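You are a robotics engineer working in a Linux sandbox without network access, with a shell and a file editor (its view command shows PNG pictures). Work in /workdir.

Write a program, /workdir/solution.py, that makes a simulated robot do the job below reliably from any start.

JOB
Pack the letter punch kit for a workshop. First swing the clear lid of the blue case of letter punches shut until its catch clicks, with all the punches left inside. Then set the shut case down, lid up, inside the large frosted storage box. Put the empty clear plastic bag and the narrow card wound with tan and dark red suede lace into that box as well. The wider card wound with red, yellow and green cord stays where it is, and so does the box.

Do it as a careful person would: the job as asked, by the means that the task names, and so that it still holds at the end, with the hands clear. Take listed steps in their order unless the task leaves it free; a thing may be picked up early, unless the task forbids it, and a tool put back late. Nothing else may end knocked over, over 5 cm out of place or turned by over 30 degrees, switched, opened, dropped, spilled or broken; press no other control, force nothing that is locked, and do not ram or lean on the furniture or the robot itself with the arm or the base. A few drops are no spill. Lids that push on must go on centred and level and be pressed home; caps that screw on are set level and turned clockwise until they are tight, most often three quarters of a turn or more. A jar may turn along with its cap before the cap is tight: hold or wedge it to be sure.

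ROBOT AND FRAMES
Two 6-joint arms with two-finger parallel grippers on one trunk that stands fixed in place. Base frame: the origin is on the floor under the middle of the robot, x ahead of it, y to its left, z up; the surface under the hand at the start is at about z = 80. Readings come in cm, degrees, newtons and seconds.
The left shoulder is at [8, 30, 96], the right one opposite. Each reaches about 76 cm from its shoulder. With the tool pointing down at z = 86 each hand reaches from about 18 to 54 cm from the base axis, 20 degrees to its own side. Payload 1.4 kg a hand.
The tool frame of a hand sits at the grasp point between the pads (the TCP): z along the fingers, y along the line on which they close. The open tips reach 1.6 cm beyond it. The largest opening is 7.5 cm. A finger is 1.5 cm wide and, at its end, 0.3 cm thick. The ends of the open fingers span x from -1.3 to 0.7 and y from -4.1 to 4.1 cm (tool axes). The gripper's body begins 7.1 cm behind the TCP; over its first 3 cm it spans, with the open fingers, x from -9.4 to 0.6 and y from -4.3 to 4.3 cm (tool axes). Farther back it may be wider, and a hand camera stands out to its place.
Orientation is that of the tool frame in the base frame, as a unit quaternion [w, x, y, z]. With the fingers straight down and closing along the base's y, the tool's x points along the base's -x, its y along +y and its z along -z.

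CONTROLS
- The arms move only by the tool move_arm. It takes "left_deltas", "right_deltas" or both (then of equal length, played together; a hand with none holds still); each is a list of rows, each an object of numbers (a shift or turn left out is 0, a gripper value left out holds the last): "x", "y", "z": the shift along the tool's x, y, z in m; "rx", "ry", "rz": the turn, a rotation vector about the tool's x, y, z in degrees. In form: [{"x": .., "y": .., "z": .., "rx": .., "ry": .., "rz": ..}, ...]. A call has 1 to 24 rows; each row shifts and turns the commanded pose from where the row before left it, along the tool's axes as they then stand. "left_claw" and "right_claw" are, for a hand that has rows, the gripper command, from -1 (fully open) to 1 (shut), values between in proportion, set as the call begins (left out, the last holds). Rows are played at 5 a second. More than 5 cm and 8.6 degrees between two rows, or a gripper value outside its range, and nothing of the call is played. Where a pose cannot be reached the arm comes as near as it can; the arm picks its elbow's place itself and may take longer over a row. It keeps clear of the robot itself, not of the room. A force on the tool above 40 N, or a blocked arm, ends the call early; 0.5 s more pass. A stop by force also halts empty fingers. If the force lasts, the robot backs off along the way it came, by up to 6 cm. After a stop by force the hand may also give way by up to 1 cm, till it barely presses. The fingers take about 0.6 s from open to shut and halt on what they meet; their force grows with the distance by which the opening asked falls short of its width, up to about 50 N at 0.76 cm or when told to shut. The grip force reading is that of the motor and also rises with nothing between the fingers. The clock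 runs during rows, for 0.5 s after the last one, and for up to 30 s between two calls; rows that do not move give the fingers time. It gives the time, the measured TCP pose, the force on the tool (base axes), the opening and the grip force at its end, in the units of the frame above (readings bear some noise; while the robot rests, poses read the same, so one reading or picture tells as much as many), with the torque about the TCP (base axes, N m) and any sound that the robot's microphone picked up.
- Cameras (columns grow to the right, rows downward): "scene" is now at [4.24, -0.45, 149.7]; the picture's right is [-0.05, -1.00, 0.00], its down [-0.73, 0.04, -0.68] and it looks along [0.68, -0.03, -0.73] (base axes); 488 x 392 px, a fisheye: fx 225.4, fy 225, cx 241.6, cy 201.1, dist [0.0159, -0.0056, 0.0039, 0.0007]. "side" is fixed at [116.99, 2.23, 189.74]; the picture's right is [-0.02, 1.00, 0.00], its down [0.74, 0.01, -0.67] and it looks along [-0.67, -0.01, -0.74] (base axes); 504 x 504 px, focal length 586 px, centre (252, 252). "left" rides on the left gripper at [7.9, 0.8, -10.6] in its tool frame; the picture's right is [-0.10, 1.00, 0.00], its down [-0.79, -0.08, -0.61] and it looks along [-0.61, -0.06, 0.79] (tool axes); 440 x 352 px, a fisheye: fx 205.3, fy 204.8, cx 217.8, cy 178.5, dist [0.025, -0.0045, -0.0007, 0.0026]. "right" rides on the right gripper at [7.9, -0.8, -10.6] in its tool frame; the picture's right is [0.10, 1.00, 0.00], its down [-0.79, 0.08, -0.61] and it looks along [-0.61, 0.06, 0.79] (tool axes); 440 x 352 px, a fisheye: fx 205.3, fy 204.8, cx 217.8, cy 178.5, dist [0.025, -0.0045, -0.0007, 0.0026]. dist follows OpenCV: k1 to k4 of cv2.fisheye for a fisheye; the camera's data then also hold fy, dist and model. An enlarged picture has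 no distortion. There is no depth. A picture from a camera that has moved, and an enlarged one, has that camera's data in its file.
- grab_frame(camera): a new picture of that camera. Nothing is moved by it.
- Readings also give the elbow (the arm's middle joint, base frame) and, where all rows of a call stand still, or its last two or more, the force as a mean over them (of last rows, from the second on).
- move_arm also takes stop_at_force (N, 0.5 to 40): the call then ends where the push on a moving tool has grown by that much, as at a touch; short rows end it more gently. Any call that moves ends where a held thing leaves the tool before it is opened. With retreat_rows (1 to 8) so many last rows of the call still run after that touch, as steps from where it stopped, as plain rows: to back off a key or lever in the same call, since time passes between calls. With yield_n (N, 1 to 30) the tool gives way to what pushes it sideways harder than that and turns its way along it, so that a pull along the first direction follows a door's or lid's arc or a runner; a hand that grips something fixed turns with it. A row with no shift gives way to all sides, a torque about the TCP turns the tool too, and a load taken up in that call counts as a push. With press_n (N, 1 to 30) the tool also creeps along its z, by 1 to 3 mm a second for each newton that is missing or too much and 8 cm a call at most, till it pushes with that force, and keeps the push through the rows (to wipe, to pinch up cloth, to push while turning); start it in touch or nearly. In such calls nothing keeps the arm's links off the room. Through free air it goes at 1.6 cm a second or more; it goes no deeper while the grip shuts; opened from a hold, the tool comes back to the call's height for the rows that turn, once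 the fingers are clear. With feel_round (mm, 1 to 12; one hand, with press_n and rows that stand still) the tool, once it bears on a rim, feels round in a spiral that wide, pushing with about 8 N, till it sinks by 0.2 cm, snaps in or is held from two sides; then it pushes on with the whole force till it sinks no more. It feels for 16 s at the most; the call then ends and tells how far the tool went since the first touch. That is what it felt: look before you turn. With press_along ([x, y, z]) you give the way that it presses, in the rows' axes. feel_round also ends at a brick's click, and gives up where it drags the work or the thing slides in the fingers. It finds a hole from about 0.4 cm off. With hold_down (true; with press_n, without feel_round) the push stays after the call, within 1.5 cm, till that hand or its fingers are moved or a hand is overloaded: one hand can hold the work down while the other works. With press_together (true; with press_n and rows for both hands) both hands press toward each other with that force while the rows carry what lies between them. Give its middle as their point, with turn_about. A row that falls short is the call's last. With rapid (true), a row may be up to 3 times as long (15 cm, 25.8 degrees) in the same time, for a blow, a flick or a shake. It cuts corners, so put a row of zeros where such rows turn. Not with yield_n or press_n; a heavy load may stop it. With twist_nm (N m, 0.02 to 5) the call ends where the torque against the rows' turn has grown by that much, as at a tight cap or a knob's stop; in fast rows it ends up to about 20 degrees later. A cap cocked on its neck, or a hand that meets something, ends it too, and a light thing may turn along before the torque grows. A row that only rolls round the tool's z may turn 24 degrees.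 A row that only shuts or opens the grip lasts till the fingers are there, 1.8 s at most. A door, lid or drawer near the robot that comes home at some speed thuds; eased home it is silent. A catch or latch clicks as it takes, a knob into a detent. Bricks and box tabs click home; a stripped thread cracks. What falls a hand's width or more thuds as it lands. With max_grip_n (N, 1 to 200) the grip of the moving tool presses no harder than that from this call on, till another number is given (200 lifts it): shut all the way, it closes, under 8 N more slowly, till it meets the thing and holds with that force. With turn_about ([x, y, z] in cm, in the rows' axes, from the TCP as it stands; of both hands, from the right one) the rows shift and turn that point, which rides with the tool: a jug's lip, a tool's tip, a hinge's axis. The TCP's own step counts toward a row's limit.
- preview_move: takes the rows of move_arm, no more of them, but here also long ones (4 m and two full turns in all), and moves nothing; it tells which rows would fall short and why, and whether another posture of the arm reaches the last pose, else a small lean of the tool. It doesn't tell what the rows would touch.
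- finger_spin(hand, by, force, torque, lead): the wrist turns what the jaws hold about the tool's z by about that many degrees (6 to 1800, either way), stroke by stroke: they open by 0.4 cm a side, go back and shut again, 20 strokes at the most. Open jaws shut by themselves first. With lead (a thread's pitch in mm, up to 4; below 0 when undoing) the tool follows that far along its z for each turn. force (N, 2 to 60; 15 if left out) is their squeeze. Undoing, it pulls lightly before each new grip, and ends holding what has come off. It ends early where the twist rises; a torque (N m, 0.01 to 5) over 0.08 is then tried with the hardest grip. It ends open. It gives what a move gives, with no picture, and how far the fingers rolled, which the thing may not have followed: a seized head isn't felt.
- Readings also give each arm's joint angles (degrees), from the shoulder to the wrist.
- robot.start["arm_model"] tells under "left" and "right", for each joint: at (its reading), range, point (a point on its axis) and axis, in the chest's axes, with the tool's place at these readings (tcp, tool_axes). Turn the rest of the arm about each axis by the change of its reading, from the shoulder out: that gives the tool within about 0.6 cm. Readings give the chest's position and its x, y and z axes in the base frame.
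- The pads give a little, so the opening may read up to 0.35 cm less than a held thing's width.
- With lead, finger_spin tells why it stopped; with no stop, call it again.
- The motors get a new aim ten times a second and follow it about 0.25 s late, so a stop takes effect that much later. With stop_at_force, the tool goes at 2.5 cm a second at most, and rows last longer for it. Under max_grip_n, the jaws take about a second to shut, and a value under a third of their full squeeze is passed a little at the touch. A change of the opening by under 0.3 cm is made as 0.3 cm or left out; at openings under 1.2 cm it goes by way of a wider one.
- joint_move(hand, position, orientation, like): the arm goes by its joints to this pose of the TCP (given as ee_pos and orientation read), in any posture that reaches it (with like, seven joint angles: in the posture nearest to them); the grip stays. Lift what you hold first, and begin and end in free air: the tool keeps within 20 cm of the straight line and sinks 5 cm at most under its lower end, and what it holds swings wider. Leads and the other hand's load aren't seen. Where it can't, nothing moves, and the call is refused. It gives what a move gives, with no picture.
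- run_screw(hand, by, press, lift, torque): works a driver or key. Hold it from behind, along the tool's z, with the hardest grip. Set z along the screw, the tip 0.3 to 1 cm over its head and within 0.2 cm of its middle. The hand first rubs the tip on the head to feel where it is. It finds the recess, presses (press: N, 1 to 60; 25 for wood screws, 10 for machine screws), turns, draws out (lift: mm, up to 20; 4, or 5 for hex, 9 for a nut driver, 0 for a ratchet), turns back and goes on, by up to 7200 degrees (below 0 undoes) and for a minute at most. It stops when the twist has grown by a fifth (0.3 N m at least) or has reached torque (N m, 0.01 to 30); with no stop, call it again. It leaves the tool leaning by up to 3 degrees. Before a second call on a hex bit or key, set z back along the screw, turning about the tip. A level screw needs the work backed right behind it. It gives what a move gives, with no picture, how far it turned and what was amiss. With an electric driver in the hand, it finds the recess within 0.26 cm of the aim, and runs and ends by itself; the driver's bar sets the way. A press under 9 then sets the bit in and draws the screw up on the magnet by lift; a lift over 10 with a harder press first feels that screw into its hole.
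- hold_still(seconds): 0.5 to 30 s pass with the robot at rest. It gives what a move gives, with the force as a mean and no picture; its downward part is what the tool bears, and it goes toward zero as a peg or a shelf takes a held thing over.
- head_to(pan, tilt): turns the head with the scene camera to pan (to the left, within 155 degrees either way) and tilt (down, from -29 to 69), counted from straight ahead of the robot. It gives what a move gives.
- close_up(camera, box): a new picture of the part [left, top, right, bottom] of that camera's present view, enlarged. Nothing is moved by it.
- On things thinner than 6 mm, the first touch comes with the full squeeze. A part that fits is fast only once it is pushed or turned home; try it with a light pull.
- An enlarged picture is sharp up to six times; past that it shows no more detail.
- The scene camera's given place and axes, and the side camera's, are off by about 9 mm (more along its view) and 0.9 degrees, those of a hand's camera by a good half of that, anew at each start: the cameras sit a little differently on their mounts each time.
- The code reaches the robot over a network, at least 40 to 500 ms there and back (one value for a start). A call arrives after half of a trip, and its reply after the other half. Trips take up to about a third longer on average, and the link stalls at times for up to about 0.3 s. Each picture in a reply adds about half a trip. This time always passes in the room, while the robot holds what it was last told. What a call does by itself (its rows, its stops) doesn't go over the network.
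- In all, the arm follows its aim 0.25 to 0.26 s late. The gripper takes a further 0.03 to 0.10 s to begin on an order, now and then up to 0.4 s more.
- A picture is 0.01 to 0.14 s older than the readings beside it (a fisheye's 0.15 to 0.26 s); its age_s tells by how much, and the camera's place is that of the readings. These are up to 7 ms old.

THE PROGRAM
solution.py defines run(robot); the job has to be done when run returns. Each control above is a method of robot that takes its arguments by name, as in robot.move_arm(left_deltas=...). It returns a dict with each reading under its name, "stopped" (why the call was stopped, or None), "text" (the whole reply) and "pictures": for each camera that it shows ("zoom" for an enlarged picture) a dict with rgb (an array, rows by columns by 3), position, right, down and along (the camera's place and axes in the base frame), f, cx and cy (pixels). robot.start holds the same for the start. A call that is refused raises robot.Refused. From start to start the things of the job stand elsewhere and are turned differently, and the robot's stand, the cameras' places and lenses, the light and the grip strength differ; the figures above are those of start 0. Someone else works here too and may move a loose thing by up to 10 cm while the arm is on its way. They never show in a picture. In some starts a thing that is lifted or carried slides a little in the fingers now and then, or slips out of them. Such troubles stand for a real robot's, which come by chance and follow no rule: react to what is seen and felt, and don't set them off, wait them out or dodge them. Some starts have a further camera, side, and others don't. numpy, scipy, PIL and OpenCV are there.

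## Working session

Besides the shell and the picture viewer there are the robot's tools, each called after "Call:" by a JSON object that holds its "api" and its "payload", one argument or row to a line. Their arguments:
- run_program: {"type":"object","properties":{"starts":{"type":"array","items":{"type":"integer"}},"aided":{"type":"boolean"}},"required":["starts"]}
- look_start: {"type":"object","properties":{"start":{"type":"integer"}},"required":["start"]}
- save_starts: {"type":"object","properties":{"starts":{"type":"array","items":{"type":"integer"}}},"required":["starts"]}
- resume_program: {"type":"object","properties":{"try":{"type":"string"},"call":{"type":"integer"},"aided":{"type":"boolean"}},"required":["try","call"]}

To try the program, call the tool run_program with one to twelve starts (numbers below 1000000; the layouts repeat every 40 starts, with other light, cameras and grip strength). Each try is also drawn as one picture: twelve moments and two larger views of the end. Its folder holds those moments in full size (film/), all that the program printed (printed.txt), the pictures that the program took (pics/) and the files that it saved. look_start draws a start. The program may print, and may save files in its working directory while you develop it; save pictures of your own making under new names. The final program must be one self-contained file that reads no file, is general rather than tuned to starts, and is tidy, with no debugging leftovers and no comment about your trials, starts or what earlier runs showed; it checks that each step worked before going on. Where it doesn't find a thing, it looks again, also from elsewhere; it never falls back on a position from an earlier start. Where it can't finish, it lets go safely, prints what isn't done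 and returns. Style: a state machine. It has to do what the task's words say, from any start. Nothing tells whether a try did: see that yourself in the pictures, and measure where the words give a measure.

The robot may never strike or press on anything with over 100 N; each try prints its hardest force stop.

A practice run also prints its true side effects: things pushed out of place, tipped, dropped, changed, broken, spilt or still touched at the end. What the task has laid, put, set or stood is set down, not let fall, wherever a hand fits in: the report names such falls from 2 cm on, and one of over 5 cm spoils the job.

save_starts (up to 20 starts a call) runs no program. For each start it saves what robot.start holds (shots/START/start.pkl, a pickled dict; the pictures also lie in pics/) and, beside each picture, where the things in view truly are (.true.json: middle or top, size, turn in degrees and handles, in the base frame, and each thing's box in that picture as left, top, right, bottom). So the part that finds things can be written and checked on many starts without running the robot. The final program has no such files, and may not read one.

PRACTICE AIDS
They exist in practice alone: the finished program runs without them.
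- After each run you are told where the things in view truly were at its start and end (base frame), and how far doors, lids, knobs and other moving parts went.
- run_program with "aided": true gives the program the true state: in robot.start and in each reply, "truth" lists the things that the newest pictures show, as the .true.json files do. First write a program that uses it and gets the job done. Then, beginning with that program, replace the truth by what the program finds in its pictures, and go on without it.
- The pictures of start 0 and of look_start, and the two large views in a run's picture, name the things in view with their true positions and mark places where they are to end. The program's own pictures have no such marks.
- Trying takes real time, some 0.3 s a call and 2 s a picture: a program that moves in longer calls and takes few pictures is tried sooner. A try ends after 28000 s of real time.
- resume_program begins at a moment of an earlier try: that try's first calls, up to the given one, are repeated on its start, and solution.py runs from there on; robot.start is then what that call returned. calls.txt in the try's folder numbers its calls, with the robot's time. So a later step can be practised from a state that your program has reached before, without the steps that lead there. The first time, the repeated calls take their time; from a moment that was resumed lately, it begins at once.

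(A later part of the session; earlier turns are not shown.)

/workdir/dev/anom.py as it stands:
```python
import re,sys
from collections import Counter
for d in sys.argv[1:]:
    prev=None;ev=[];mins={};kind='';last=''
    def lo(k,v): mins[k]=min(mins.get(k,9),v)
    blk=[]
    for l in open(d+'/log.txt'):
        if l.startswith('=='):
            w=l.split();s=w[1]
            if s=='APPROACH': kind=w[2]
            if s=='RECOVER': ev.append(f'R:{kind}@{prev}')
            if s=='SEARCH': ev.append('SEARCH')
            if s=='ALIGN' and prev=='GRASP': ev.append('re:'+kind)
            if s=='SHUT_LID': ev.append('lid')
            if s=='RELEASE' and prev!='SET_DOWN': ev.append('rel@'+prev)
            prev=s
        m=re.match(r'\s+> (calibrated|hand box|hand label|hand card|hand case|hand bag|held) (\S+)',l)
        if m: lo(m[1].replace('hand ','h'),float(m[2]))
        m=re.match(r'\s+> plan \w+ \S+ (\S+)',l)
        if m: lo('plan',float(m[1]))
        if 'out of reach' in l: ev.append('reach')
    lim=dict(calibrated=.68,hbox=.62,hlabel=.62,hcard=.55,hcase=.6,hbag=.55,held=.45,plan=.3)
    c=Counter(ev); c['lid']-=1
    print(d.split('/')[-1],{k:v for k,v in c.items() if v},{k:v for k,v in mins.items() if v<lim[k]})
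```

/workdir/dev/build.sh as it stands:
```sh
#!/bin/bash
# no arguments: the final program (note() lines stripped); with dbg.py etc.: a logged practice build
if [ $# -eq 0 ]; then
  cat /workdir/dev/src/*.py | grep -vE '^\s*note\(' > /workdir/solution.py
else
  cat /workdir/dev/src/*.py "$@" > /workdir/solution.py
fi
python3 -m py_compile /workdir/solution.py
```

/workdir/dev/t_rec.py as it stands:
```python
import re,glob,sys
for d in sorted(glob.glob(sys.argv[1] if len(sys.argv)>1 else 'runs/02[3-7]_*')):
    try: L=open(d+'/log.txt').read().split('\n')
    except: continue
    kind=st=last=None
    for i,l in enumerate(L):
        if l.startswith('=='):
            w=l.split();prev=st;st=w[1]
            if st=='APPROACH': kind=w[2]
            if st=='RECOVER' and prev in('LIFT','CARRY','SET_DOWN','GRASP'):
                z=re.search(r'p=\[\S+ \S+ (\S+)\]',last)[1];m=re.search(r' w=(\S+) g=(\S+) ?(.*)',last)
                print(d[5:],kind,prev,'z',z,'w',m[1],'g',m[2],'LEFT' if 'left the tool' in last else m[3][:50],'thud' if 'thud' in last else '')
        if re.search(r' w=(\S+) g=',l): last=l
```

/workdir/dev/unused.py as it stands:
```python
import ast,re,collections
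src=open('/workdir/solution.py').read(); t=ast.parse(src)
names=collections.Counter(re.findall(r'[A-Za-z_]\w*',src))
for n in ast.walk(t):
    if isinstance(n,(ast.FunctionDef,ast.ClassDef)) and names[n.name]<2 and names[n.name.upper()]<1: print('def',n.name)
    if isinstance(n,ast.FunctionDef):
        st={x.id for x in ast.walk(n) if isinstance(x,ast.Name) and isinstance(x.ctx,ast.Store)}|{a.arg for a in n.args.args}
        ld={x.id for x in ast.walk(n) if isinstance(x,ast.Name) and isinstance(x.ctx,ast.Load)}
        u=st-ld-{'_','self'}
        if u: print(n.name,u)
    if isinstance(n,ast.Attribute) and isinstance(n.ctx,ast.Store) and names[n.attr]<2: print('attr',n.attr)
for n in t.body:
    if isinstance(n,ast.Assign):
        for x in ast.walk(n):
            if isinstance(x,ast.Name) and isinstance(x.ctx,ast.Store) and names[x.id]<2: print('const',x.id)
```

```bash
cd /workdir; for s in 223 201 217; do echo "--- $s"; awk '/== DRAW_CLEAR/{f=1} /== SURVEY/{if(f){f=0; g=1; print p3; print p2; print p1}} g&&/TRUTH/{print; print ""; g=0} f{p3=p2;p2=p1;p1=$0}' runs/039_start$s/log.txt | cut -c1-130; done; python3 dev/anom.py runs/039_* runs/038_start238 runs/038_start221 | cut -c1-200; python3 dev/t_rec.py 'runs/039_*' | cut -c1-200; grep -E "== APPROACH|> plan" runs/039_start223/log.txt
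```

```text
--- 223
[60] t=111.0 left rows=4 p=[42.14, 10.37, 87.06] lag=[0.44 0.52 1.41] [-0.2 -0.9  0.2] F=[2.1, -1.4, 7.1] w=0.0 g=36.4  
[61] t=114.5 left rows=15 p=[45.47, 10.6, 86.97] lag=[-1.08 -0.48  2.82] [-2.2  1.   0. ] F=[-6.5, 0.3, 10.4] w=0.0 g=36.5  
[62] t=116.2 left rows=5 p=[47.09, 11.19, 86.95] lag=[-0.85 -0.98  2.8 ] [-3.3  0.3 -0.2] F=[-7.4, 0.1, 8.8] w=0.0 g=36.7  
[66] pic scene  TRUTH LID [[47.2, 10.5, 84.7], -0.0] CASE [[47.0, 10.5, 81.4], -91.0, 0]

[204] t=347.3 left rows=4 p=[41.43, 28.63, 81.41] lag=[0.53 0.49 0.91] [ 0.2 -1.2  0.5] F=[0.2, 0.3, 5.1] w=0.0 g=36.5  
[205] t=349.9 left rows=10 p=[45.23, 31.96, 81.26] lag=[ 1.83 -0.51  2.26] [-1.5 -4.9  0.2] F=[-3.4, -1.7, 9.1] w=0.0 g=36.5  
[206] t=351.7 left rows=6 p=[45.13, 33.06, 81.19] lag=[ 3.41 -0.43  2.19] [-1.6 -7.6  0. ] F=[3.5, -2.8, 8.3] w=0.0 g=35.7  
[209] pic scene  TRUTH BAG [[43.4, 33.5, 80.9], 83.7]

[304] t=540.8 left rows=4 p=[45.15, 51.74, 82.46] lag=[0.08 0.77 1.94] [ 0.6 -0.9  0.1] F=[0.1, -0.5, 7.0] w=0.0 g=39.5  
[305] t=544.5 left rows=16 p=[47.68, 55.54, 82.31] lag=[ 1.14 -0.21  3.29] [-0.  -3.4 -0.2] F=[-7.1, -6.2, 7.7] w=0.0 g=39.0  
[306] t=545.9 left rows=4 p=[47.57, 56.82, 82.26] lag=[2.2  0.11 3.24] [ 0.4 -5.1 -0.5] F=[4.3, -1.5, 8.5] w=0.0 g=39.2  
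[310] pic scene  TRUTH CARD [[49.5, 57.6, 81.2], 156.0, 0]

--- 201
[62] t=122.4 left rows=4 p=[41.66, 4.22, 87.67] lag=[ 0.09 -0.15  1.32] [-0.1 -0.3  0.2] F=[3.5, -2.4, 7.1] w=0.0 g=43.4  
[63] t=126.1 left rows=15 p=[44.38, 4.8, 87.43] lag=[-2.03 -0.83  2.58] [-1.7  3.  -0.4] F=[-8.5, 1.9, 9.3] w=0.0 g=42.8  
[64] t=128.3 left rows=8 p=[47.08, 5.18, 87.48] lag=[-1.48 -1.18  2.63] [-2.2  1.5 -0.4] F=[-8.8, 1.4, 8.8] w=0.0 g=44.1  
[68] pic scene  TRUTH LID [[47.5, 5.5, 84.7], -0.0] CASE [[47.3, 5.5, 81.4], -90.0, 0]

[154] t=282.9 left rows=4 p=[42.81, 23.4, 81.97] lag=[ 0.51 -0.13  1.79] [-0.2 -1.   0.1] F=[0.5, 1.0, 9.6] w=0.0 g=41.0  
[155] t=285.5 left rows=10 p=[45.95, 26.25, 81.84] lag=[ 1.15 -1.61  3.16] [-3.2 -3.  -0.3] F=[-5.2, -1.9, 13.8] w=0.0 g=41.5  
[156] t=287.2 left rows=5 p=[46.57, 27.41, 81.93] lag=[ 2.55 -2.    3.25] [-4.  -5.5 -0.6] F=[1.3, -2.9, 14.1] w=0.0 g=41.2  
[159] pic scene  TRUTH BAG [[43.2, 28.9, 80.7], 83.2]

[251] t=486.6 left rows=4 p=[46.43, 50.13, 83.62] lag=[ 0.18 -0.03  1.27] [ 0.3 -0.8  0.1] F=[1.5, 0.4, 4.5] w=0.0 g=39.3  
[252] t=491.1 left rows=19 p=[48.63, 53.01, 83.42] lag=[-0.21 -1.43  2.57] [-1.6 -0.5 -0.2] F=[-6.2, -4.5, 7.8] w=0.0 g=39.7  
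[253] t=493.0 left rows=6 p=[49.49, 54.72, 83.49] lag=[ 0.3  -1.06  2.64] [-1.1 -1.6 -0.3] F=[-6.0, -5.4, 6.4] w=0.0 g=39.3  
[257] pic scene  TRUTH CARD [[49.6, 53.6, 81.2], -131.0, 0]

--- 217
[60] t=131.6 right rows=4 p=[47.05, 0.01, 87.39] lag=[ 0.37 -0.39  1.55] [ 0.3 -0.7  0.2] F=[6.2, 3.9, 8.4] w=0.0 g=34.7  
[61] t=134.7 right rows=11 p=[45.8, 1.88, 87.36] lag=[ 3.52 -0.9   3.02] [ 0.2 -7.9 -1.8] F=[5.0, 1.2, 8.5] w=0.0 g=34.1  
[62] t=137.1 right rows=8 p=[43.11, 3.55, 87.38] lag=[4.08 0.4  3.04] [ 3.1 -8.9 -2. ] F=[6.4, 0.6, 6.5] w=0.0 g=34.3  
[66] pic scene  TRUTH LID [[42.6, 3.1, 84.7], -0.0] CASE [[42.4, 3.1, 81.4], -90.0, 0] BAG [[47.5, 19.3, 81.2], 84.6]

[147] t=305.0 left rows=4 p=[46.55, 18.8, 81.53] lag=[0.3  0.17 1.08] [-0.6 -1.   0.1] F=[1.4, 0.2, 3.7] w=0.0 g=38.4  
[148] t=307.9 left rows=10 p=[50.06, 22.04, 81.44] lag=[ 1.31 -0.92  2.49] [-2.2 -4.1 -0.1] F=[-5.4, -1.5, 7.5] w=0.0 g=38.2  
[149] t=310.0 left rows=6 p=[50.07, 23.04, 81.41] lag=[ 2.6  -1.2   2.46] [-2.7 -6.2 -0.3] F=[3.4, -2.5, 6.5] w=0.0 g=37.7  
[153] pic scene  TRUTH BAG [[48.4, 24.1, 80.9], 83.7]

[245] t=522.3 left rows=4 p=[38.32, 43.28, 82.79] lag=[0.04 0.44 1.14] [-0.1 -0.5 -0.2] F=[0.5, 1.1, 5.6] w=0.0 g=36.6  
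[246] t=526.2 left rows=15 p=[41.71, 43.68, 82.75] lag=[-1.57  0.95  2.6 ] [1.7 2.2 0.2] F=[-7.5, -0.6, 13.4] w=0.0 g=36.8  
[247] t=528.3 left rows=6 p=[43.73, 43.44, 82.7] lag=[-1.12  1.21  2.55] [2.  1.2 0.3] F=[-6.3, -0.2, 11.5] w=0.0 g=36.8  
[250] pic scene  TRUTH CARD [[44.7, 44.3, 81.2], 97.0, 0]

039_start201 {} {}
039_start217 {} {}
039_start223 {'R:card@LIFT': 2} {'plan': 0.23, 'held': 0.41}
038_start238 {'R:card@LIFT': 1} {'hcase': 0.56}
038_start221 {} {}
039_start223 card LIFT z 96.31 w 3.0 g 0.1 LEFT 
039_start223 card LIFT z 97.86 w 0.0 g 25.7   
   > plan case -0.01 0.23
== APPROACH case left src [46.1 10.4 80. ] -2 tgt [43.  9. 80.] 105 table tilt 15
   > plan case 1.13 1.13
== APPROACH case right src [43.   9.2 80. ] 106 tgt [ 35.3 -10.9  80.3] -177 box tilt 35
   > plan bag 0.25 0.81
== APPROACH bag left src [42.2 32.5 80. ] 0 tgt [40.  9. 80.] 105 table tilt 15
   > plan bag 1.91 1.91
== APPROACH bag right src [40.2  9.6 80. ] 120 tgt [ 36.  -25.8  80.3] 3 box tilt 30
   > plan card 0.14 0.55
== APPROACH card left src [49.  57.5 80. ] 160 tgt [37. 12. 80.] -45 table tilt 25
   > plan card 1.55 1.55
== APPROACH card right src [35.6 11.5 80. ] -46 tgt [ 35.9 -25.8  80.3] -177 box tilt 25
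   > plan card 1.56 1.56
== APPROACH card right src [37.5 13.  80. ] -57 tgt [ 36.  -25.9  80.3] -177 box tilt 25
```

```bash
cd /workdir/dev; cat src/c_picture.py; ./build.sh; awk 'length>120' ../solution.py; python3 unused.py; grep -nE "note\(|truth|open\(|pickle|start [0-9]" ../solution.py; wc -l ../solution.py; md5sum ../solution.py; python3 -m pyflakes ../solution.py 2>&1 | head
```

```text
# ---------------------------------------------------------------- pictures

@dataclass
class Picture:
    rgb: np.ndarray
    camera: Pose
    focal: np.ndarray
    centre: np.ndarray
    fisheye: list

    @staticmethod
    def read(data):
        axes = Rotation.from_matrix(np.array([data["right"], data["down"], data["along"]]).T).as_matrix()
        return Picture(data["rgb"].astype(np.float32), Pose(np.array(data["position"]), axes),
                       np.array([data["f"], data.get("fy", data["f"])]), np.array([data["cx"], data["cy"]]),
                       data["dist"] if data.get("model") == "fisheye" else None)

    def project(self, points):
        local = self.camera.inverse()(points)
        if self.fisheye is None:
            return self.centre + self.focal * local[..., :2] / np.maximum(local[..., 2:], 1e-3)
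        radius = np.maximum(np.linalg.norm(local[..., :2], axis=-1, keepdims=True), 1e-9)
        angle = np.minimum(np.arctan2(radius, local[..., 2:]), 1.5)
        bent = angle * np.polyval([*self.fisheye[::-1], 1.0], angle ** 2)
        return self.centre + self.focal * local[..., :2] * bent / radius

    def sample(self, points):
        """Colours at a two-dimensional array of points; not a number outside the picture."""
        pixels = self.project(points).astype(np.float32)
        return cv2.remap(self.rgb, pixels, None, cv2.INTER_LINEAR, borderValue=(np.nan,) * 4)

    def blurred(self, sigma):
        return replace(self, rgb=cv2.GaussianBlur(self.rgb, (0, 0), sigma))


def polyline(corners, spacing=1.2):
    corners = np.array(corners, float)
    return np.vstack([np.linspace(a, b, int(np.linalg.norm(b - a) / spacing) + 2)
                      for a, b in zip(corners, corners[1:])])


def edge(start, end, bright, spacing=0.4):
    """Points along a straight edge, each with the direction to its bright side and that of the edge."""
    points = polyline([start, end], spacing)
    along = (points[-1] - points[0]) / np.linalg.norm(points[-1] - points[0])
    normal = bright - along * (along @ bright)
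    return np.stack(np.broadcast_arrays(points, normal / np.linalg.norm(normal), along), 1)


def fit_edges(picture, pose, edges, tone, reaches, doubt, smear=0.0):
    """Move a model's edges onto those of the picture; gives the pose and the share of points that agree.

    tone turns colours into brightness, reaches are the search widths of the rounds, doubt is how far
    the pose may be off in three shifts and three turns, and smear averages along the edges.
    """
    points, normals, tangents = edges.transpose(1, 0, 2)
    doubt, change = np.array(doubt, float), np.zeros(6)

    def moved(amounts):
        return pose.moved(amounts[:3] * doubt[:3], amounts[3:] * doubt[3:])

    for reach in reaches:
        now = moved(change)
        offsets = np.linspace(-reach, reach, 33)
        lines = points[:, None] + offsets[:, None] * normals[:, None]
        profile = np.mean([tone(picture.sample(now(lines + shift * tangents[:, None])))
                           for shift in np.linspace(-smear, smear, 7 if smear else 1)], axis=0)
        slope = np.nan_to_num(ndimage.gaussian_filter1d(profile, 1.5, axis=1, order=1, mode="nearest"))
        peak = np.maximum(slope - 0.6 * slope.max(1, keepdims=True), 0) ** 2
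        peak *= np.abs(np.arange(33) - slope.argmax(1)[:, None]) <= 3
        found = peak @ offsets / np.maximum(peak.sum(1), 1e-12)
        strength = np.clip(slope.max(1) / (np.percentile(slope.max(1), 60) + 1e-9), 0, 1)
        target = picture.project(now(points + found[:, None] * normals))
        along = picture.project(now(points + 0.05 * tangents)) - picture.project(now(points))
        across = along[:, ::-1] * [1, -1] / (np.linalg.norm(along, axis=1, keepdims=True) + 1e-9)
        scale = np.abs(((picture.project(now(points + normals * reach / 6))
                         - picture.project(now(points))) * across).sum(1)) + 0.2

        def misses(amounts):
            return ((picture.project(moved(amounts)(points)) - target) * across).sum(1) / scale

        weight = strength
        for _ in range(4):
            change = optimize.least_squares(lambda amounts: np.r_[weight * misses(amounts), amounts], change,
                                            method="lm", max_nfev=30).x
            weight = strength / np.sqrt(1 + misses(change) ** 2) ** 1.5
    return moved(change), float(np.mean((np.abs(misses(change)) < 1.5) & (strength > 0.25)))


def tones(rgb):
    """Brightness and two measures of hue; a colour cast only adds a constant to each."""
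    r, g, b = np.moveaxis(np.log(np.asarray(rgb, np.float32) + 20), -1, 0)
    return np.stack([(r + g + b) / 3, r - b, 2 * (r - g)], -1)


def grid(low, high, cell, z):
    x, y = np.meshgrid(*(np.arange(a, b + cell / 2, cell) for a, b in zip(low[:2], high[:2])), indexing="ij")
    return np.stack([x, y, np.full_like(x, z)], -1)


def top_view(picture, points):
    """The tones of a picture at a grid of points, smoothed to the grid's cell."""
    middle = points[len(points) // 2, points.shape[1] // 2]
    cell = picture.focal[0] * np.linalg.norm(points[1, 0] - points[0, 0]) / np.linalg.norm(middle - picture.camera.p)
    return tones(picture.blurred(0.4 * cell).sample(points))


def peaks(scores, spacing, count):
    """The best cells of a stack of score maps, each the best of its neighbourhood, with their layers."""
    best, layers = np.max(scores, 0), np.argmax(scores, 0)
    cells = np.argwhere(best == ndimage.maximum_filter(best, spacing))
    cells = cells[np.argsort(-best[tuple(cells.T)])[:count]]
    return [(tuple(cell), layers[tuple(cell)]) for cell in cells]


class Look:
    """A thing seen from above, made of level patches (x0, x1, y0, y1, z, colour); later ones cover earlier."""

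    def __init__(self, *patches):
        bounds = np.array([patch[:4] for patch in patches])
        points = grid(bounds[:, ::2].min(0) + 0.1, bounds[:, 1::2].max(0), 0.2, np.nan).reshape(-1, 3)
        colours = np.zeros_like(points)
        for x0, x1, y0, y1, z, colour in patches:
            covered = ((points[:, :2] >= (x0, y0)) & (points[:, :2] < (x1, y1))).all(1)
            points[covered, 2], colours[covered] = z, colour
        used = np.isfinite(points[:, 2])
        self.points, self.tones = points[used], tones(colours[used])
        self.tones -= self.tones.mean(0)
        self.z = float(np.median(self.points[:, 2]))

    def search(self, picture, low, high, floor, yaws=range(0, 360, 8), count=1):
        """The places between two corners that are most like the thing, each the best of its neighbourhood."""
        cell = 0.5
        reach = int(np.linalg.norm(self.points[:, :2], axis=1).max() / cell) + 8
        points = grid(np.subtract(low[:2], reach * cell), np.add(high[:2], reach * cell), cell, floor + self.z)
        image = top_view(picture, points)
        image = np.nan_to_num(image - np.nanmedian(image, axis=(0, 1)))
        ray = points.mean((0, 1)) - picture.camera.p
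        scores = []
        for yaw in yaws:
            turned = self.points @ rot(yaw * UP).T
            flat = turned[:, :2] - (turned[:, 2:] - self.z) * np.clip(ray[:2] / ray[2], -1, 1)
            cells = tuple(np.clip(np.round(flat / cell).astype(int) + reach, 0, 2 * reach).T)
            weight, pattern = np.zeros((2 * reach + 1,) * 2), np.zeros((2 * reach + 1,) * 2 + (3,))
            np.add.at(weight, cells, 1.0)
            np.add.at(pattern, cells, self.tones)
            agree = sum(cv2.filter2D(image[..., i], -1, pattern[..., i]) for i in range(3))
            spread = (cv2.filter2D((image ** 2).sum(-1), -1, weight)
                      - (cv2.filter2D(image, -1, weight) ** 2).sum(-1) / weight.sum())
            scores.append(self.correlation(agree, spread)[reach:-reach, reach:-reach])
        points = points[reach:-reach, reach:-reach]
        return [Pose.flat(*points[place][:2], floor, yaws[turn]) for place, turn in peaks(scores, 16, count)]

    def correlation(self, agree, spread):
        power = (self.tones ** 2).sum()
        return agree / np.sqrt((np.maximum(spread, 0) + 0.05 * power) * power)

    def refine(self, picture, pose, close=False):
        """The correlation and the pose that fits best; from close by, the thing's size also tells its distance."""
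        ray = pose.p + self.z * UP - picture.camera.p
        smooth = picture.blurred(0.15 * picture.focal[0] / np.linalg.norm(ray))

        def moved(change):
            return (pose @ Pose.flat(change[0], change[1], 0.0, 8 * change[2])).moved(change[3:].sum() * ray / ray[2])

        def misfit(change):
            seen = tones(smooth.sample(moved(change)(self.points)[None]))[0]
            seen = np.nan_to_num(seen - np.nan_to_num(seen).sum(0) / max(np.isfinite(seen[:, 0]).sum(), 1))
            return 0.02 * (change[3:] ** 2).sum() - self.correlation((seen * self.tones).sum(), (seen ** 2).sum())

        fit = climb(misfit, 4 if close else 3, 0.5)
        return -float(fit.fun), moved(fit.x)


def climb(misfit, count, step):
    return optimize.minimize(misfit, np.zeros(count), method="Nelder-Mead", options=dict(
        initial_simplex=step * (np.vstack([np.zeros(count), np.eye(count)]) - 0.25), xatol=0.02, fatol=1e-3))
def __call__
def __matmul__
bag {'_camera'}
1662 ../solution.py
d65579328944c2452174b462b044a410  ../solution.py
python3.13: No module named pyflakes
```

```bash
cd /workdir; cp solution.py dev/final_v4.py
```

```text
(no output)
```

Call:
{"api": "run_program", "payload": {
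  "starts": [240,241,242,243,244,245,246,247,248,249,250,251]
}}

```text
start 240: the program ran to its end; ended at 704 s after 324 calls; force stops 0; side effects: none; picture: runs/040_start240/film.png
truly, at the start (base frame, cm): punch case lid middle [49.1, 5.0, 85.7], turned to 105.0 degrees (shut 0.0, open 105.0); letter punch case middle [42.3, 5.0, 81.4], turned -90.0 degrees; frosted storage box top [37.9, -24.3, 80.3], turned -93.0 degrees; clear cord bag middle [42.5, 24.0, 81.2]; frosted storage box middle [37.9, -24.3, 85.2], turned -93.0 degrees; suede lace card middle [33.9, 41.3, 81.2], turned -62.0 degrees; letter punch middle [40.5, 12.5, 82.6], turned -90.0 degrees; letter punch middle [42.5, 12.5, 82.6], turned -90.0 degrees; letter punch middle [44.5, 12.5, 82.6], turned -90.0 degrees; letter punch middle [40.5, 11.0, 82.6], turned -90.0 degrees; letter punch middle [42.5, 11.0, 82.6], turned -90.0 degrees; letter punch middle [44.5, 11.0, 82.6], turned -90.0 degrees; letter punch middle [40.5, 9.5, 82.6], turned -90.0 degrees; letter punch middle [42.5, 9.5, 82.6], turned -90.0 degrees; letter punch middle [44.5, 9.5, 82.6], turned -90.0 degrees; letter punch middle [40.5, 8.0, 82.6], turned -90.0 degrees
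truly, at the end (base frame, cm): punch case lid middle [39.3, -18.1, 85.1], turned to -0.0 degrees (shut 0.0, open 105.0); letter punch case middle [39.4, -18.0, 81.8], turned 87.0 degrees; frosted storage box top [37.9, -24.3, 80.3], turned -93.0 degrees; clear cord bag middle [34.4, -32.9, 81.1]; frosted storage box middle [37.9, -24.3, 85.2], turned -93.0 degrees; suede lace card middle [37.0, -33.3, 81.9], turned 175.0 degrees; letter punch middle [36.8, -25.4, 83.0], turned 87.0 degrees
truly, parts that move: punch case lid turns from 0 (shut) to 105 (open) degrees: 105 at the start, -0 to 105 on the way, -0 at the end
The kit is packed.

start 241: the program ran to its end; ended at 594 s after 299 calls; force stops 0; side effects: none; picture: runs/040_start241/film.png
truly, at the start (base frame, cm): punch case lid middle [49.1, 5.0, 85.7], turned to 105.0 degrees (shut 0.0, open 105.0); letter punch case middle [42.3, 5.0, 81.4], turned -90.0 degrees; frosted storage box top [37.9, -22.9, 80.3], turned 102.0 degrees; clear cord bag middle [42.5, 24.0, 81.2]; frosted storage box middle [37.9, -22.9, 85.2], turned 102.0 degrees; suede lace card middle [46.4, 49.2, 81.2], turned -132.0 degrees; letter punch middle [40.5, 12.5, 82.6], turned -90.0 degrees; letter punch middle [42.5, 12.5, 82.6], turned -90.0 degrees; letter punch middle [44.5, 12.5, 82.6], turned -90.0 degrees; letter punch middle [40.5, 11.0, 82.6], turned -90.0 degrees; letter punch middle [42.5, 11.0, 82.6], turned -90.0 degrees; letter punch middle [44.5, 11.0, 82.6], turned -90.0 degrees; letter punch middle [40.5, 9.5, 82.6], turned -90.0 degrees; letter punch middle [42.5, 9.5, 82.6], turned -90.0 degrees; letter punch middle [44.5, 9.5, 82.6], turned -90.0 degrees; letter punch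 middle [40.5, 8.0, 82.6], turned -90.0 degrees
truly, at the end (base frame, cm): punch case lid middle [36.6, -16.5, 85.1], turned to -0.0 degrees (shut 0.0, open 105.0); letter punch case middle [36.8, -16.4, 81.8], turned 102.0 degrees; frosted storage box top [37.9, -22.9, 80.3], turned 102.0 degrees; clear cord bag middle [38.9, -31.5, 80.7]; frosted storage box middle [37.9, -22.9, 85.2], turned 102.0 degrees; suede lace card middle [39.3, -31.8, 81.9], turned -170.0 degrees
truly, parts that move: punch case lid turns from 0 (shut) to 105 (open) degrees: 105 at the start, -0 to 105 on the way, -0 at the end; coil winder crank turns from 0 (shut) to 360 (open) degrees: 0 at the start, 0 to 0 on the way, 0 at the end; copper wire reel turns from 0 (shut) to 360 (open) degrees: 0 at the start, 0 to 0 on the way, 0 at the end; spray bottle trigger turns from 0 (shut) to 20 (open) degrees: -0 at the start, -0 to -0 on the way, -0 at the end; ultrasonic cleaner start key slides from 0 (shut) to 2 (open) mm: -0 at the start, -0 to -0 on the way, -0 at the end
The kit is packed.

start 242: the program ran to its end; ended at 674 s after 335 calls; force stops 0; side effects: none; picture: runs/040_start242/film.png
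truly, at the start (base frame, cm): punch case lid middle [49.1, 5.0, 85.7], turned to 105.0 degrees (shut 0.0, open 105.0); letter punch case middle [42.3, 5.0, 81.4], turned -90.0 degrees; frosted storage box top [40.8, -27.8, 80.3], turned -91.0 degrees; clear cord bag middle [42.5, 24.0, 81.2]; frosted storage box middle [40.8, -27.8, 85.2], turned -91.0 degrees; suede lace card middle [44.3, 43.9, 81.2], turned -1.0 degrees; letter punch middle [40.5, 12.5, 82.6], turned -90.0 degrees; letter punch middle [42.5, 12.5, 82.6], turned -90.0 degrees; letter punch middle [44.5, 12.5, 82.6], turned -90.0 degrees; letter punch middle [40.5, 11.0, 82.6], turned -90.0 degrees; letter punch middle [42.5, 11.0, 82.6], turned -90.0 degrees; letter punch middle [44.5, 11.0, 82.6], turned -90.0 degrees; letter punch middle [40.5, 9.5, 82.6], turned -90.0 degrees; letter punch middle [42.5, 9.5, 82.6], turned -90.0 degrees; letter punch middle [44.5, 9.5, 82.6], turned -90.0 degrees; letter punch middle [40.5, 8.0, 82.6], turned -90.0 degrees
truly, at the end (base frame, cm): punch case lid middle [40.2, -21.2, 85.1], turned to -0.0 degrees (shut 0.0, open 105.0); letter punch case middle [40.0, -21.3, 81.8], turned -90.0 degrees; frosted storage box top [40.8, -27.7, 80.3], turned -91.0 degrees; clear cord bag middle [42.1, -36.4, 80.9]; frosted storage box middle [40.8, -27.7, 85.2], turned -91.0 degrees; suede lace card middle [42.0, -36.7, 81.8], turned 176.0 degrees
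truly, parts that move: punch case lid turns from 0 (shut) to 105 (open) degrees: 105 at the start, -0 to 105 on the way, -0 at the end; coil winder crank turns from 0 (shut) to 360 (open) degrees: 0 at the start, 0 to 0 on the way, 0 at the end; copper wire reel turns from 0 (shut) to 360 (open) degrees: 0 at the start, 0 to 0 on the way, 0 at the end; spray bottle trigger turns from 0 (shut) to 20 (open) degrees: -0 at the start, -0 to -0 on the way, -0 at the end; ultrasonic cleaner start key slides from 0 (shut) to 2 (open) mm: -0 at the start, -0 to -0 on the way, -0 at the end
The kit is packed.

start 243: the program ran to its end; ended at 492 s after 221 calls; force stops 0; side effects: none; picture: runs/040_start243/film.png
truly, at the start (base frame, cm): punch case lid middle [49.1, -15.0, 85.7], turned to 105.0 degrees (shut 0.0, open 105.0); letter punch case middle [42.3, -15.0, 81.4], turned -90.0 degrees; frosted storage box top [37.8, -55.5, 80.3], turned 85.0 degrees; clear cord bag middle [42.5, 4.0, 81.2]; frosted storage box middle [37.8, -55.5, 85.2], turned 85.0 degrees; suede lace card middle [48.9, 23.7, 81.2], turned 69.0 degrees; letter punch middle [40.5, -22.5, 82.6], turned -90.0 degrees; letter punch middle [42.5, -22.5, 82.6], turned -90.0 degrees; letter punch middle [40.5, -21.0, 82.6], turned -90.0 degrees; letter punch middle [42.5, -21.0, 82.6], turned -90.0 degrees; letter punch middle [40.5, -19.5, 82.6], turned -90.0 degrees; letter punch middle [42.5, -19.5, 82.6], turned -90.0 degrees; letter punch middle [44.5, -19.5, 82.6], turned -90.0 degrees; letter punch middle [40.5, -18.0, 82.6], turned -90.0 degrees; letter punch middle [42.5, -18.0, 82.6], turned -90.0 degrees; letter punch middle [44.5, -18.0, 82.6], turned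 -90.0 degrees
truly, at the end (base frame, cm): punch case lid middle [36.1, -61.3, 85.1], turned to -0.0 degrees (shut 0.0, open 105.0); letter punch case middle [36.3, -61.3, 81.8], turned 85.0 degrees; frosted storage box top [37.8, -55.5, 80.3], turned 85.0 degrees; clear cord bag middle [41.0, -47.1, 81.0]; frosted storage box middle [37.8, -55.5, 85.2], turned 85.0 degrees; suede lace card middle [38.3, -46.1, 81.8], turned 175.0 degrees; letter punch middle [34.7, -53.6, 83.0], turned 85.0 degrees; letter punch middle [34.6, -55.1, 83.0], turned 85.0 degrees; letter punch middle [34.5, -56.6, 83.0], turned 85.0 degrees; letter punch middle [34.3, -58.1, 83.0], turned 85.0 degrees; letter punch middle [34.1, -61.1, 83.0], turned 85.0 degrees; letter punch middle [36.8, -53.8, 83.0], turned 85.0 degrees; letter punch middle [36.7, -55.3, 83.0], turned 85.0 degrees; letter punch middle [36.5, -56.8, 83.0], turned 85.0 degrees; letter punch middle [38.8, -53.9, 83.0], turned 85.0 degrees; letter punch middle [38.7, -55.4, 83.0], turned 85.0 degrees
truly, parts that move: punch case lid turns from 0 (shut) to 105 (open) degrees: 105 at the start, -0 to 105 on the way, -0 at the end; coil winder crank turns from 0 (shut) to 360 (open) degrees: 0 at the start, 0 to 0 on the way, 0 at the end; copper wire reel turns from 0 (shut) to 360 (open) degrees: 0 at the start, 0 to 0 on the way, 0 at the end; spray bottle trigger turns from 0 (shut) to 20 (open) degrees: -0 at the start, -0 to -0 on the way, -0 at the end; ultrasonic cleaner lid turns from 0 (shut) to 98 (open) degrees: -0 at the start, -0 to -0 on the way, -0 at the end
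The kit is packed.

start 244: the program ran to its end; ended at 488 s after 252 calls; force stops 0; side effects: none; picture: runs/040_start244/film.png
truly, at the start (base frame, cm): punch case lid middle [49.1, 5.0, 85.7], turned to 105.0 degrees (shut 0.0, open 105.0); letter punch case middle [42.3, 5.0, 81.4], turned -90.0 degrees; frosted storage box top [38.6, -25.6, 80.3], turned -72.0 degrees; clear cord bag middle [42.5, 24.0, 81.2]; frosted storage box middle [38.6, -25.6, 85.2], turned -72.0 degrees; suede lace card middle [50.0, 43.0, 81.2], turned 178.0 degrees; letter punch middle [40.5, 12.5, 82.6], turned -90.0 degrees; letter punch middle [42.5, 12.5, 82.6], turned -90.0 degrees; letter punch middle [44.5, 12.5, 82.6], turned -90.0 degrees; letter punch middle [40.5, 11.0, 82.6], turned -90.0 degrees; letter punch middle [42.5, 11.0, 82.6], turned -90.0 degrees; letter punch middle [44.5, 11.0, 82.6], turned -90.0 degrees; letter punch middle [40.5, 9.5, 82.6], turned -90.0 degrees; letter punch middle [42.5, 9.5, 82.6], turned -90.0 degrees; letter punch middle [44.5, 9.5, 82.6], turned -90.0 degrees; letter punch middle [40.5, 8.0, 82.6], turned -90.0 degrees
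truly, at the end (base frame, cm): punch case lid middle [37.1, -19.2, 85.1], turned to -0.0 degrees (shut 0.0, open 105.0); letter punch case middle [37.0, -19.3, 81.8], turned -71.0 degrees; clear cord bag middle [40.0, -34.5, 80.9]; frosted storage box middle [38.6, -25.6, 85.2], turned -72.0 degrees; suede lace card middle [40.4, -34.6, 81.8], turned -162.0 degrees
truly, parts that move: punch case lid turns from 0 (shut) to 105 (open) degrees: 105 at the start, -0 to 105 on the way, -0 at the end; coil winder crank turns from 0 (shut) to 360 (open) degrees: 0 at the start, 0 to 0 on the way, 0 at the end; copper wire reel turns from 0 (shut) to 360 (open) degrees: 0 at the start, 0 to 0 on the way, 0 at the end; spray bottle trigger turns from 0 (shut) to 20 (open) degrees: -0 at the start, -0 to -0 on the way, -0 at the end; ultrasonic cleaner lid turns from 0 (shut) to 98 (open) degrees: -0 at the start, -0 to -0 on the way, -0 at the end; ultrasonic cleaner start key slides from 0 (shut) to 2 (open) mm: -0 at the start, -0 to -0 on the way, -0 at the end
The kit is packed.

start 245: the program ran to its end; ended at 533 s after 256 calls; force stops 0; side effects: none; picture: runs/040_start245/film.png
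truly, at the start (base frame, cm): punch case lid middle [49.1, 5.0, 85.7], turned to 105.0 degrees (shut 0.0, open 105.0); letter punch case middle [42.3, 5.0, 81.4], turned -90.0 degrees; frosted storage box top [39.5, -27.2, 80.3], turned 106.0 degrees; clear cord bag middle [42.5, 24.0, 81.2]; frosted storage box middle [39.5, -27.2, 85.2], turned 106.0 degrees; suede lace card middle [38.3, 45.8, 81.2], turned -118.0 degrees; letter punch middle [40.5, 12.5, 82.6], turned -90.0 degrees; letter punch middle [42.5, 12.5, 82.6], turned -90.0 degrees; letter punch middle [44.5, 12.5, 82.6], turned -90.0 degrees; letter punch middle [40.5, 11.0, 82.6], turned -90.0 degrees; letter punch middle [42.5, 11.0, 82.6], turned -90.0 degrees; letter punch middle [44.5, 11.0, 82.6], turned -90.0 degrees; letter punch middle [40.5, 9.5, 82.6], turned -90.0 degrees; letter punch middle [42.5, 9.5, 82.6], turned -90.0 degrees; letter punch middle [44.5, 9.5, 82.6], turned -90.0 degrees; letter punch middle [40.5, 8.0, 82.6], turned -90.0 degrees
truly, at the end (base frame, cm): punch case lid middle [42.3, -32.7, 85.1], turned to -0.0 degrees (shut 0.0, open 105.0); letter punch case middle [42.4, -32.7, 81.8], turned 107.0 degrees; frosted storage box top [39.5, -27.3, 80.3], turned 106.0 degrees; clear cord bag middle [35.1, -19.5, 80.8]; frosted storage box middle [39.5, -27.3, 85.2], turned 106.0 degrees; suede lace card middle [35.5, -19.4, 81.8], turned 13.0 degrees; letter punch middle [39.5, -30.4, 83.0], turned 107.0 degrees
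truly, parts that move: punch case lid turns from 0 (shut) to 105 (open) degrees: 105 at the start, -0 to 105 on the way, -0 at the end; coil winder crank turns from 0 (shut) to 360 (open) degrees: 0 at the start, 0 to 0 on the way, 0 at the end; copper wire reel turns from 0 (shut) to 360 (open) degrees: 0 at the start, 0 to 0 on the way, 0 at the end; spray bottle trigger turns from 0 (shut) to 20 (open) degrees: -0 at the start, -0 to -0 on the way, -0 at the end; ultrasonic cleaner start key slides from 0 (shut) to 2 (open) mm: -0 at the start, -0 to -0 on the way, -0 at the end
The kit is packed.

start 246: the program ran to its end; ended at 452 s after 238 calls; force stops 0; side effects: none; picture: runs/040_start246/film.png
truly, at the start (base frame, cm): punch case lid middle [49.1, -5.0, 85.7], turned to 105.0 degrees (shut 0.0, open 105.0); letter punch case middle [42.3, -5.0, 81.4], turned -90.0 degrees; frosted storage box top [40.1, -44.4, 80.3], turned -121.0 degrees; clear cord bag middle [42.5, 14.0, 81.2]; frosted storage box middle [40.1, -44.4, 85.2], turned -121.0 degrees; suede lace card middle [34.4, 28.0, 81.2], turned 37.0 degrees; letter punch middle [40.5, -12.5, 82.6], turned -90.0 degrees; letter punch middle [42.5, -12.5, 82.6], turned -90.0 degrees; letter punch middle [40.5, -11.0, 82.6], turned -90.0 degrees; letter punch middle [44.5, -12.5, 82.6], turned -90.0 degrees; letter punch middle [42.5, -11.0, 82.6], turned -90.0 degrees; letter punch middle [40.5, -9.5, 82.6], turned -90.0 degrees; letter punch middle [44.5, -11.0, 82.6], turned -90.0 degrees; letter punch middle [42.5, -9.5, 82.6], turned -90.0 degrees; letter punch middle [40.5, -8.0, 82.6], turned -90.0 degrees; letter punch middle [44.5, -9.5, 82.6], turned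 -90.0 degrees
truly, at the end (base frame, cm): punch case lid middle [44.1, -39.8, 85.1], turned to -0.0 degrees (shut 0.0, open 105.0); letter punch case middle [43.9, -39.8, 81.8], turned -122.0 degrees; frosted storage box top [40.1, -44.4, 80.3], turned -121.0 degrees; clear cord bag middle [34.5, -51.9, 80.8]; frosted storage box middle [40.1, -44.4, 85.2], turned -121.0 degrees; suede lace card middle [35.2, -51.6, 81.9], turned 145.0 degrees; letter punch middle [38.4, -45.2, 83.0], turned -122.0 degrees; letter punch middle [39.2, -43.9, 83.0], turned -122.0 degrees; letter punch middle [40.1, -46.2, 83.0], turned -122.0 degrees; letter punch middle [40.0, -42.6, 83.0], turned -122.0 degrees; letter punch middle [40.9, -45.0, 83.0], turned -122.0 degrees; letter punch middle [41.8, -47.3, 83.0], turned -122.0 degrees; letter punch middle [40.8, -41.4, 83.0], turned -122.0 degrees; letter punch middle [41.7, -43.7, 83.0], turned -122.0 degrees; letter punch middle [42.6, -46.0, 83.0], turned -122.0 degrees; letter punch middle [41.6, -40.1, 83.0], turned -122.0 degrees
truly, parts that move: punch case lid turns from 0 (shut) to 105 (open) degrees: 105 at the start, -0 to 105 on the way, -0 at the end; coil winder crank turns from 0 (shut) to 360 (open) degrees: 0 at the start, 0 to 0 on the way, 0 at the end; copper wire reel turns from 0 (shut) to 360 (open) degrees: 0 at the start, 0 to 0 on the way, 0 at the end
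The kit is packed.

start 247: the program ran to its end; ended at 573 s after 322 calls; force stops 0; side effects: none; picture: runs/040_start247/film.png
truly, at the start (base frame, cm): punch case lid middle [49.1, 5.0, 85.7], turned to 105.0 degrees (shut 0.0, open 105.0); letter punch case middle [42.3, 5.0, 81.4], turned -90.0 degrees; frosted storage box top [37.7, -22.8, 80.3], turned -86.0 degrees; clear cord bag middle [42.5, 24.0, 81.2]; frosted storage box middle [37.7, -22.8, 85.2], turned -86.0 degrees; suede lace card middle [47.9, 49.5, 81.2], turned -175.0 degrees; letter punch middle [40.5, 12.5, 82.6], turned -90.0 degrees; letter punch middle [42.5, 12.5, 82.6], turned -90.0 degrees; letter punch middle [44.5, 12.5, 82.6], turned -90.0 degrees; letter punch middle [40.5, 11.0, 82.6], turned -90.0 degrees; letter punch middle [42.5, 11.0, 82.6], turned -90.0 degrees; letter punch middle [44.5, 11.0, 82.6], turned -90.0 degrees; letter punch middle [40.5, 9.5, 82.6], turned -90.0 degrees; letter punch middle [42.5, 9.5, 82.6], turned -90.0 degrees; letter punch middle [44.5, 9.5, 82.6], turned -90.0 degrees; letter punch middle [40.5, 8.0, 82.6], turned -90.0 degrees
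truly, at the end (base frame, cm): punch case lid middle [38.7, -29.1, 85.1], turned to -0.0 degrees (shut 0.0, open 105.0); letter punch case middle [38.5, -29.1, 81.8], turned -85.0 degrees; frosted storage box top [37.7, -22.8, 80.3], turned -86.0 degrees; clear cord bag middle [38.9, -14.6, 80.9]; frosted storage box middle [37.7, -22.8, 85.2], turned -86.0 degrees; suede lace card middle [36.8, -14.5, 81.9], turned -1.0 degrees; letter punch middle [37.3, -36.8, 83.0], turned -85.0 degrees; letter punch middle [36.3, -24.8, 83.0], turned -85.0 degrees
truly, parts that move: punch case lid turns from 0 (shut) to 105 (open) degrees: 105 at the start, -0 to 105 on the way, -0 at the end; coil winder crank turns from 0 (shut) to 360 (open) degrees: 0 at the start, 0 to 0 on the way, 0 at the end; copper wire reel turns from 0 (shut) to 360 (open) degrees: 0 at the start, 0 to 0 on the way, 0 at the end; spray bottle trigger turns from 0 (shut) to 20 (open) degrees: -0 at the start, -0 to -0 on the way, -0 at the end; ultrasonic cleaner start key slides from 0 (shut) to 2 (open) mm: -0 at the start, -0 to -0 on the way, -0 at the end
The kit is packed.

start 248: the program ran to its end; ended at 506 s after 222 calls; force stops 0; side effects: none; picture: runs/040_start248/film.png
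truly, at the start (base frame, cm): punch case lid middle [44.1, 0.0, 85.7], turned to 105.0 degrees (shut 0.0, open 105.0); letter punch case middle [37.3, 0.0, 81.4], turned -90.0 degrees; frosted storage box top [37.1, -28.7, 80.3], turned 102.0 degrees; clear cord bag middle [37.5, 19.0, 81.2]; frosted storage box middle [37.1, -28.7, 85.2], turned 102.0 degrees; suede lace card middle [31.4, 43.2, 81.2], turned -143.0 degrees; letter punch middle [39.5, -7.5, 82.6], turned -90.0 degrees; letter punch middle [39.5, 7.5, 82.6], turned -90.0 degrees; letter punch middle [37.5, -7.5, 82.6], turned -90.0 degrees; letter punch middle [37.5, 7.5, 82.6], turned -90.0 degrees; letter punch middle [35.5, -7.5, 82.6], turned -90.0 degrees; letter punch middle [35.5, 7.5, 82.6], turned -90.0 degrees; copper ring middle [57.2, 44.5, 80.7], turned -90.0 degrees; letter punch middle [39.5, -6.0, 82.6], turned -90.0 degrees; letter punch middle [39.5, 6.0, 82.6], turned -90.0 degrees; letter punch middle [37.5, -6.0, 82.6], turned -90.0 degrees
truly, at the end (base frame, cm): punch case lid middle [36.1, -22.2, 85.1], turned to -0.0 degrees (shut 0.0, open 105.0); letter punch case middle [36.3, -22.1, 81.8], turned 102.0 degrees; frosted storage box top [37.1, -28.7, 80.3], turned 102.0 degrees; clear cord bag middle [37.5, -37.8, 80.7]; frosted storage box middle [37.1, -28.7, 85.2], turned 102.0 degrees; suede lace card middle [38.5, -37.2, 81.8], turned 10.0 degrees; letter punch middle [35.7, -29.9, 83.0], turned 102.0 degrees; letter punch middle [35.4, -28.5, 83.0], turned 102.0 degrees; letter punch middle [35.1, -27.0, 83.0], turned 102.0 degrees; letter punch middle [34.7, -25.5, 83.0], turned 102.0 degrees; letter punch middle [34.4, -24.0, 83.0], turned 102.0 degrees
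truly, parts that move: punch case lid turns from 0 (shut) to 105 (open) degrees: 105 at the start, -0 to 105 on the way, -0 at the end; spray bottle trigger turns from 0 (shut) to 20 (open) degrees: -0 at the start, -0 to -0 on the way, -0 at the end; ultrasonic cleaner start key slides from 0 (shut) to 2 (open) mm: -0 at the start, -0 to -0 on the way, -0 at the end; coil winder crank turns from 0 (shut) to 360 (open) degrees: 0 at the start, 0 to 0 on the way, 0 at the end; copper wire reel turns from 0 (shut) to 360 (open) degrees: 0 at the start, 0 to 0 on the way, 0 at the end
The kit is packed.

start 249: the program ran to its end; ended at 504 s after 267 calls; force stops 0; side effects: none; picture: runs/040_start249/film.png
truly, at the start (base frame, cm): punch case lid middle [44.1, 5.0, 85.7], turned to 105.0 degrees (shut 0.0, open 105.0); letter punch case middle [37.3, 5.0, 81.4], turned -90.0 degrees; frosted storage box top [36.4, -28.3, 80.3], turned -84.0 degrees; clear cord bag middle [37.5, 24.0, 81.2]; frosted storage box middle [36.4, -28.3, 85.2], turned -84.0 degrees; suede lace card middle [31.6, 43.2, 81.2], turned 54.0 degrees; letter punch middle [39.5, 12.5, 82.6], turned -90.0 degrees; letter punch middle [37.5, 12.5, 82.6], turned -90.0 degrees; letter punch middle [35.5, 12.5, 82.6], turned -90.0 degrees; letter punch middle [39.5, 11.0, 82.6], turned -90.0 degrees; letter punch middle [37.5, 11.0, 82.6], turned -90.0 degrees; letter punch middle [35.5, 11.0, 82.6], turned -90.0 degrees; letter punch middle [39.5, 9.5, 82.6], turned -90.0 degrees; letter punch middle [37.5, 9.5, 82.6], turned -90.0 degrees; letter punch middle [35.5, 9.5, 82.6], turned -90.0 degrees; letter punch middle [39.5, 8.0, 82.6], turned -90.0 degrees
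truly, at the end (base frame, cm): punch case lid middle [35.7, -22.6, 85.1], turned to -0.0 degrees (shut 0.0, open 105.0); letter punch case middle [35.5, -22.7, 81.8], turned -84.0 degrees; frosted storage box top [36.5, -28.3, 80.3], turned -84.0 degrees; clear cord bag middle [35.4, -37.2, 81.0]; frosted storage box middle [36.5, -28.3, 85.2], turned -84.0 degrees; suede lace card middle [38.1, -37.6, 81.8], turned 3.0 degrees; letter punch middle [34.5, -30.4, 83.0], turned -84.0 degrees; letter punch middle [34.3, -28.9, 83.0], turned -84.0 degrees; letter punch middle [34.2, -27.4, 83.0], turned -84.0 degrees; letter punch middle [36.5, -30.2, 83.0], turned -84.0 degrees; letter punch middle [36.4, -28.7, 83.0], turned -84.0 degrees; letter punch middle [34.0, -25.9, 83.0], turned -84.0 degrees; letter punch middle [36.2, -27.2, 83.0], turned -84.0 degrees; letter punch middle [38.5, -30.0, 83.0], turned -84.0 degrees; letter punch middle [33.9, -24.4, 83.0], turned -84.0 degrees; letter punch middle [36.1, -25.7, 83.0], turned -84.0 degrees
truly, parts that move: punch case lid turns from 0 (shut) to 105 (open) degrees: 105 at the start, -0 to 105 on the way, -0 at the end; coil winder crank turns from 0 (shut) to 360 (open) degrees: 0 at the start, 0 to 0 on the way, 0 at the end; copper wire reel turns from 0 (shut) to 360 (open) degrees: 0 at the start, 0 to 0 on the way, 0 at the end
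The kit is packed.

start 250: the program ran to its end; ended at 500 s after 254 calls; force stops 0; side effects: none; picture: runs/040_start250/film.png
truly, at the start (base frame, cm): punch case lid middle [54.1, 0.0, 85.7], turned to 105.0 degrees (shut 0.0, open 105.0); letter punch case middle [47.3, 0.0, 81.4], turned -90.0 degrees; frosted storage box top [45.6, -38.7, 80.3], turned -79.0 degrees; clear cord bag middle [47.5, 19.0, 81.2]; frosted storage box middle [45.6, -38.7, 85.2], turned -79.0 degrees; suede lace card middle [39.1, 42.3, 81.2], turned 70.0 degrees; letter punch middle [45.5, 7.5, 82.6], turned -90.0 degrees; letter punch middle [45.5, -7.5, 82.6], turned -90.0 degrees; letter punch middle [47.5, 7.5, 82.6], turned -90.0 degrees; letter punch middle [47.5, -7.5, 82.6], turned -90.0 degrees; letter punch middle [49.5, 7.5, 82.6], turned -90.0 degrees; letter punch middle [49.5, -7.5, 82.6], turned -90.0 degrees; letter punch middle [45.5, 6.0, 82.6], turned -90.0 degrees; letter punch middle [45.5, -6.0, 82.6], turned -90.0 degrees; letter punch middle [47.5, 6.0, 82.6], turned -90.0 degrees; letter punch middle [47.5, -6.0, 82.6], turned -90.0 degrees
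truly, at the end (base frame, cm): punch case lid middle [47.4, -45.5, 85.1], turned to -0.0 degrees (shut 0.0, open 105.0); letter punch case middle [47.6, -45.4, 81.8], turned 103.0 degrees; frosted storage box top [45.5, -38.7, 80.3], turned -79.0 degrees; clear cord bag middle [47.0, -29.1, 81.2]; frosted storage box middle [45.5, -38.7, 85.2], turned -79.0 degrees; suede lace card middle [44.3, -30.8, 81.7], turned 10.0 degrees
truly, parts that move: punch case lid turns from 0 (shut) to 105 (open) degrees: 105 at the start, -0 to 105 on the way, -0 at the end; coil winder crank turns from 0 (shut) to 360 (open) degrees: 0 at the start, 0 to 0 on the way, 0 at the end; copper wire reel turns from 0 (shut) to 360 (open) degrees: 0 at the start, 0 to 0 on the way, 0 at the end; punch guide turns from 0 (shut) to 100 (open) degrees: -0 at the start, -0 to -0 on the way, -0 at the end; spray bottle trigger turns from 0 (shut) to 20 (open) degrees: -0 at the start, -0 to -0 on the way, -0 at the end
The kit is packed.

start 251: the program ran to its end; ended at 475 s after 239 calls; force stops 0; side effects: none; picture: runs/040_start251/film.png
truly, at the start (base frame, cm): punch case lid middle [54.1, -10.0, 85.7], turned to 105.0 degrees (shut 0.0, open 105.0); letter punch case middle [47.3, -10.0, 81.4], turned -90.0 degrees; frosted storage box top [45.4, -38.2, 80.3], turned -109.0 degrees; clear cord bag middle [47.5, 9.0, 81.2]; frosted storage box middle [45.4, -38.2, 85.2], turned -109.0 degrees; suede lace card middle [54.6, 29.3, 81.2], turned 149.0 degrees; letter punch middle [45.5, -17.5, 82.6], turned -90.0 degrees; letter punch middle [45.5, -16.0, 82.6], turned -90.0 degrees; letter punch middle [47.5, -17.5, 82.6], turned -90.0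 degrees; letter punch middle [45.5, -14.5, 82.6], turned -90.0 degrees; letter punch middle [47.5, -16.0, 82.6], turned -90.0 degrees; letter punch middle [45.5, -13.0, 82.6], turned -90.0 degrees; letter punch middle [49.5, -17.5, 82.6], turned -90.0 degrees; letter punch middle [47.5, -14.5, 82.6], turned -90.0 degrees; letter punch middle [49.5, -16.0, 82.6], turned -90.0 degrees; letter punch middle [45.5, -11.5, 82.6], turned -90.0 degrees
truly, at the end (base frame, cm): punch case lid middle [48.4, -32.1, 85.1], turned to -0.0 degrees (shut 0.0, open 105.0); letter punch case middle [48.2, -32.0, 81.8], turned -109.0 degrees; frosted storage box top [45.4, -38.3, 80.3], turned -109.0 degrees; clear cord bag middle [41.9, -43.5, 81.2]; frosted storage box middle [45.4, -38.3, 85.2], turned -109.0 degrees; suede lace card middle [43.6, -46.7, 81.7], turned 158.0 degrees; letter punch middle [44.0, -38.5, 83.0], turned -109.0 degrees
truly, parts that move: punch case lid turns from 0 (shut) to 105 (open) degrees: 105 at the start, -0 to 105 on the way, -0 at the end; coil winder crank turns from 0 (shut) to 360 (open) degrees: 0 at the start, 0 to 0 on the way, 0 at the end; copper wire reel turns from 0 (shut) to 360 (open) degrees: 0 at the start, 0 to 0 on the way, 0 at the end; spray bottle trigger turns from 0 (shut) to 20 (open) degrees: -0 at the start, -0 to -0 on the way, -0 at the end; ultrasonic cleaner lid turns from 0 (shut) to 98 (open) degrees: -0 at the start, -0 to -0 on the way, -0 at the end
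The kit is packed.
```

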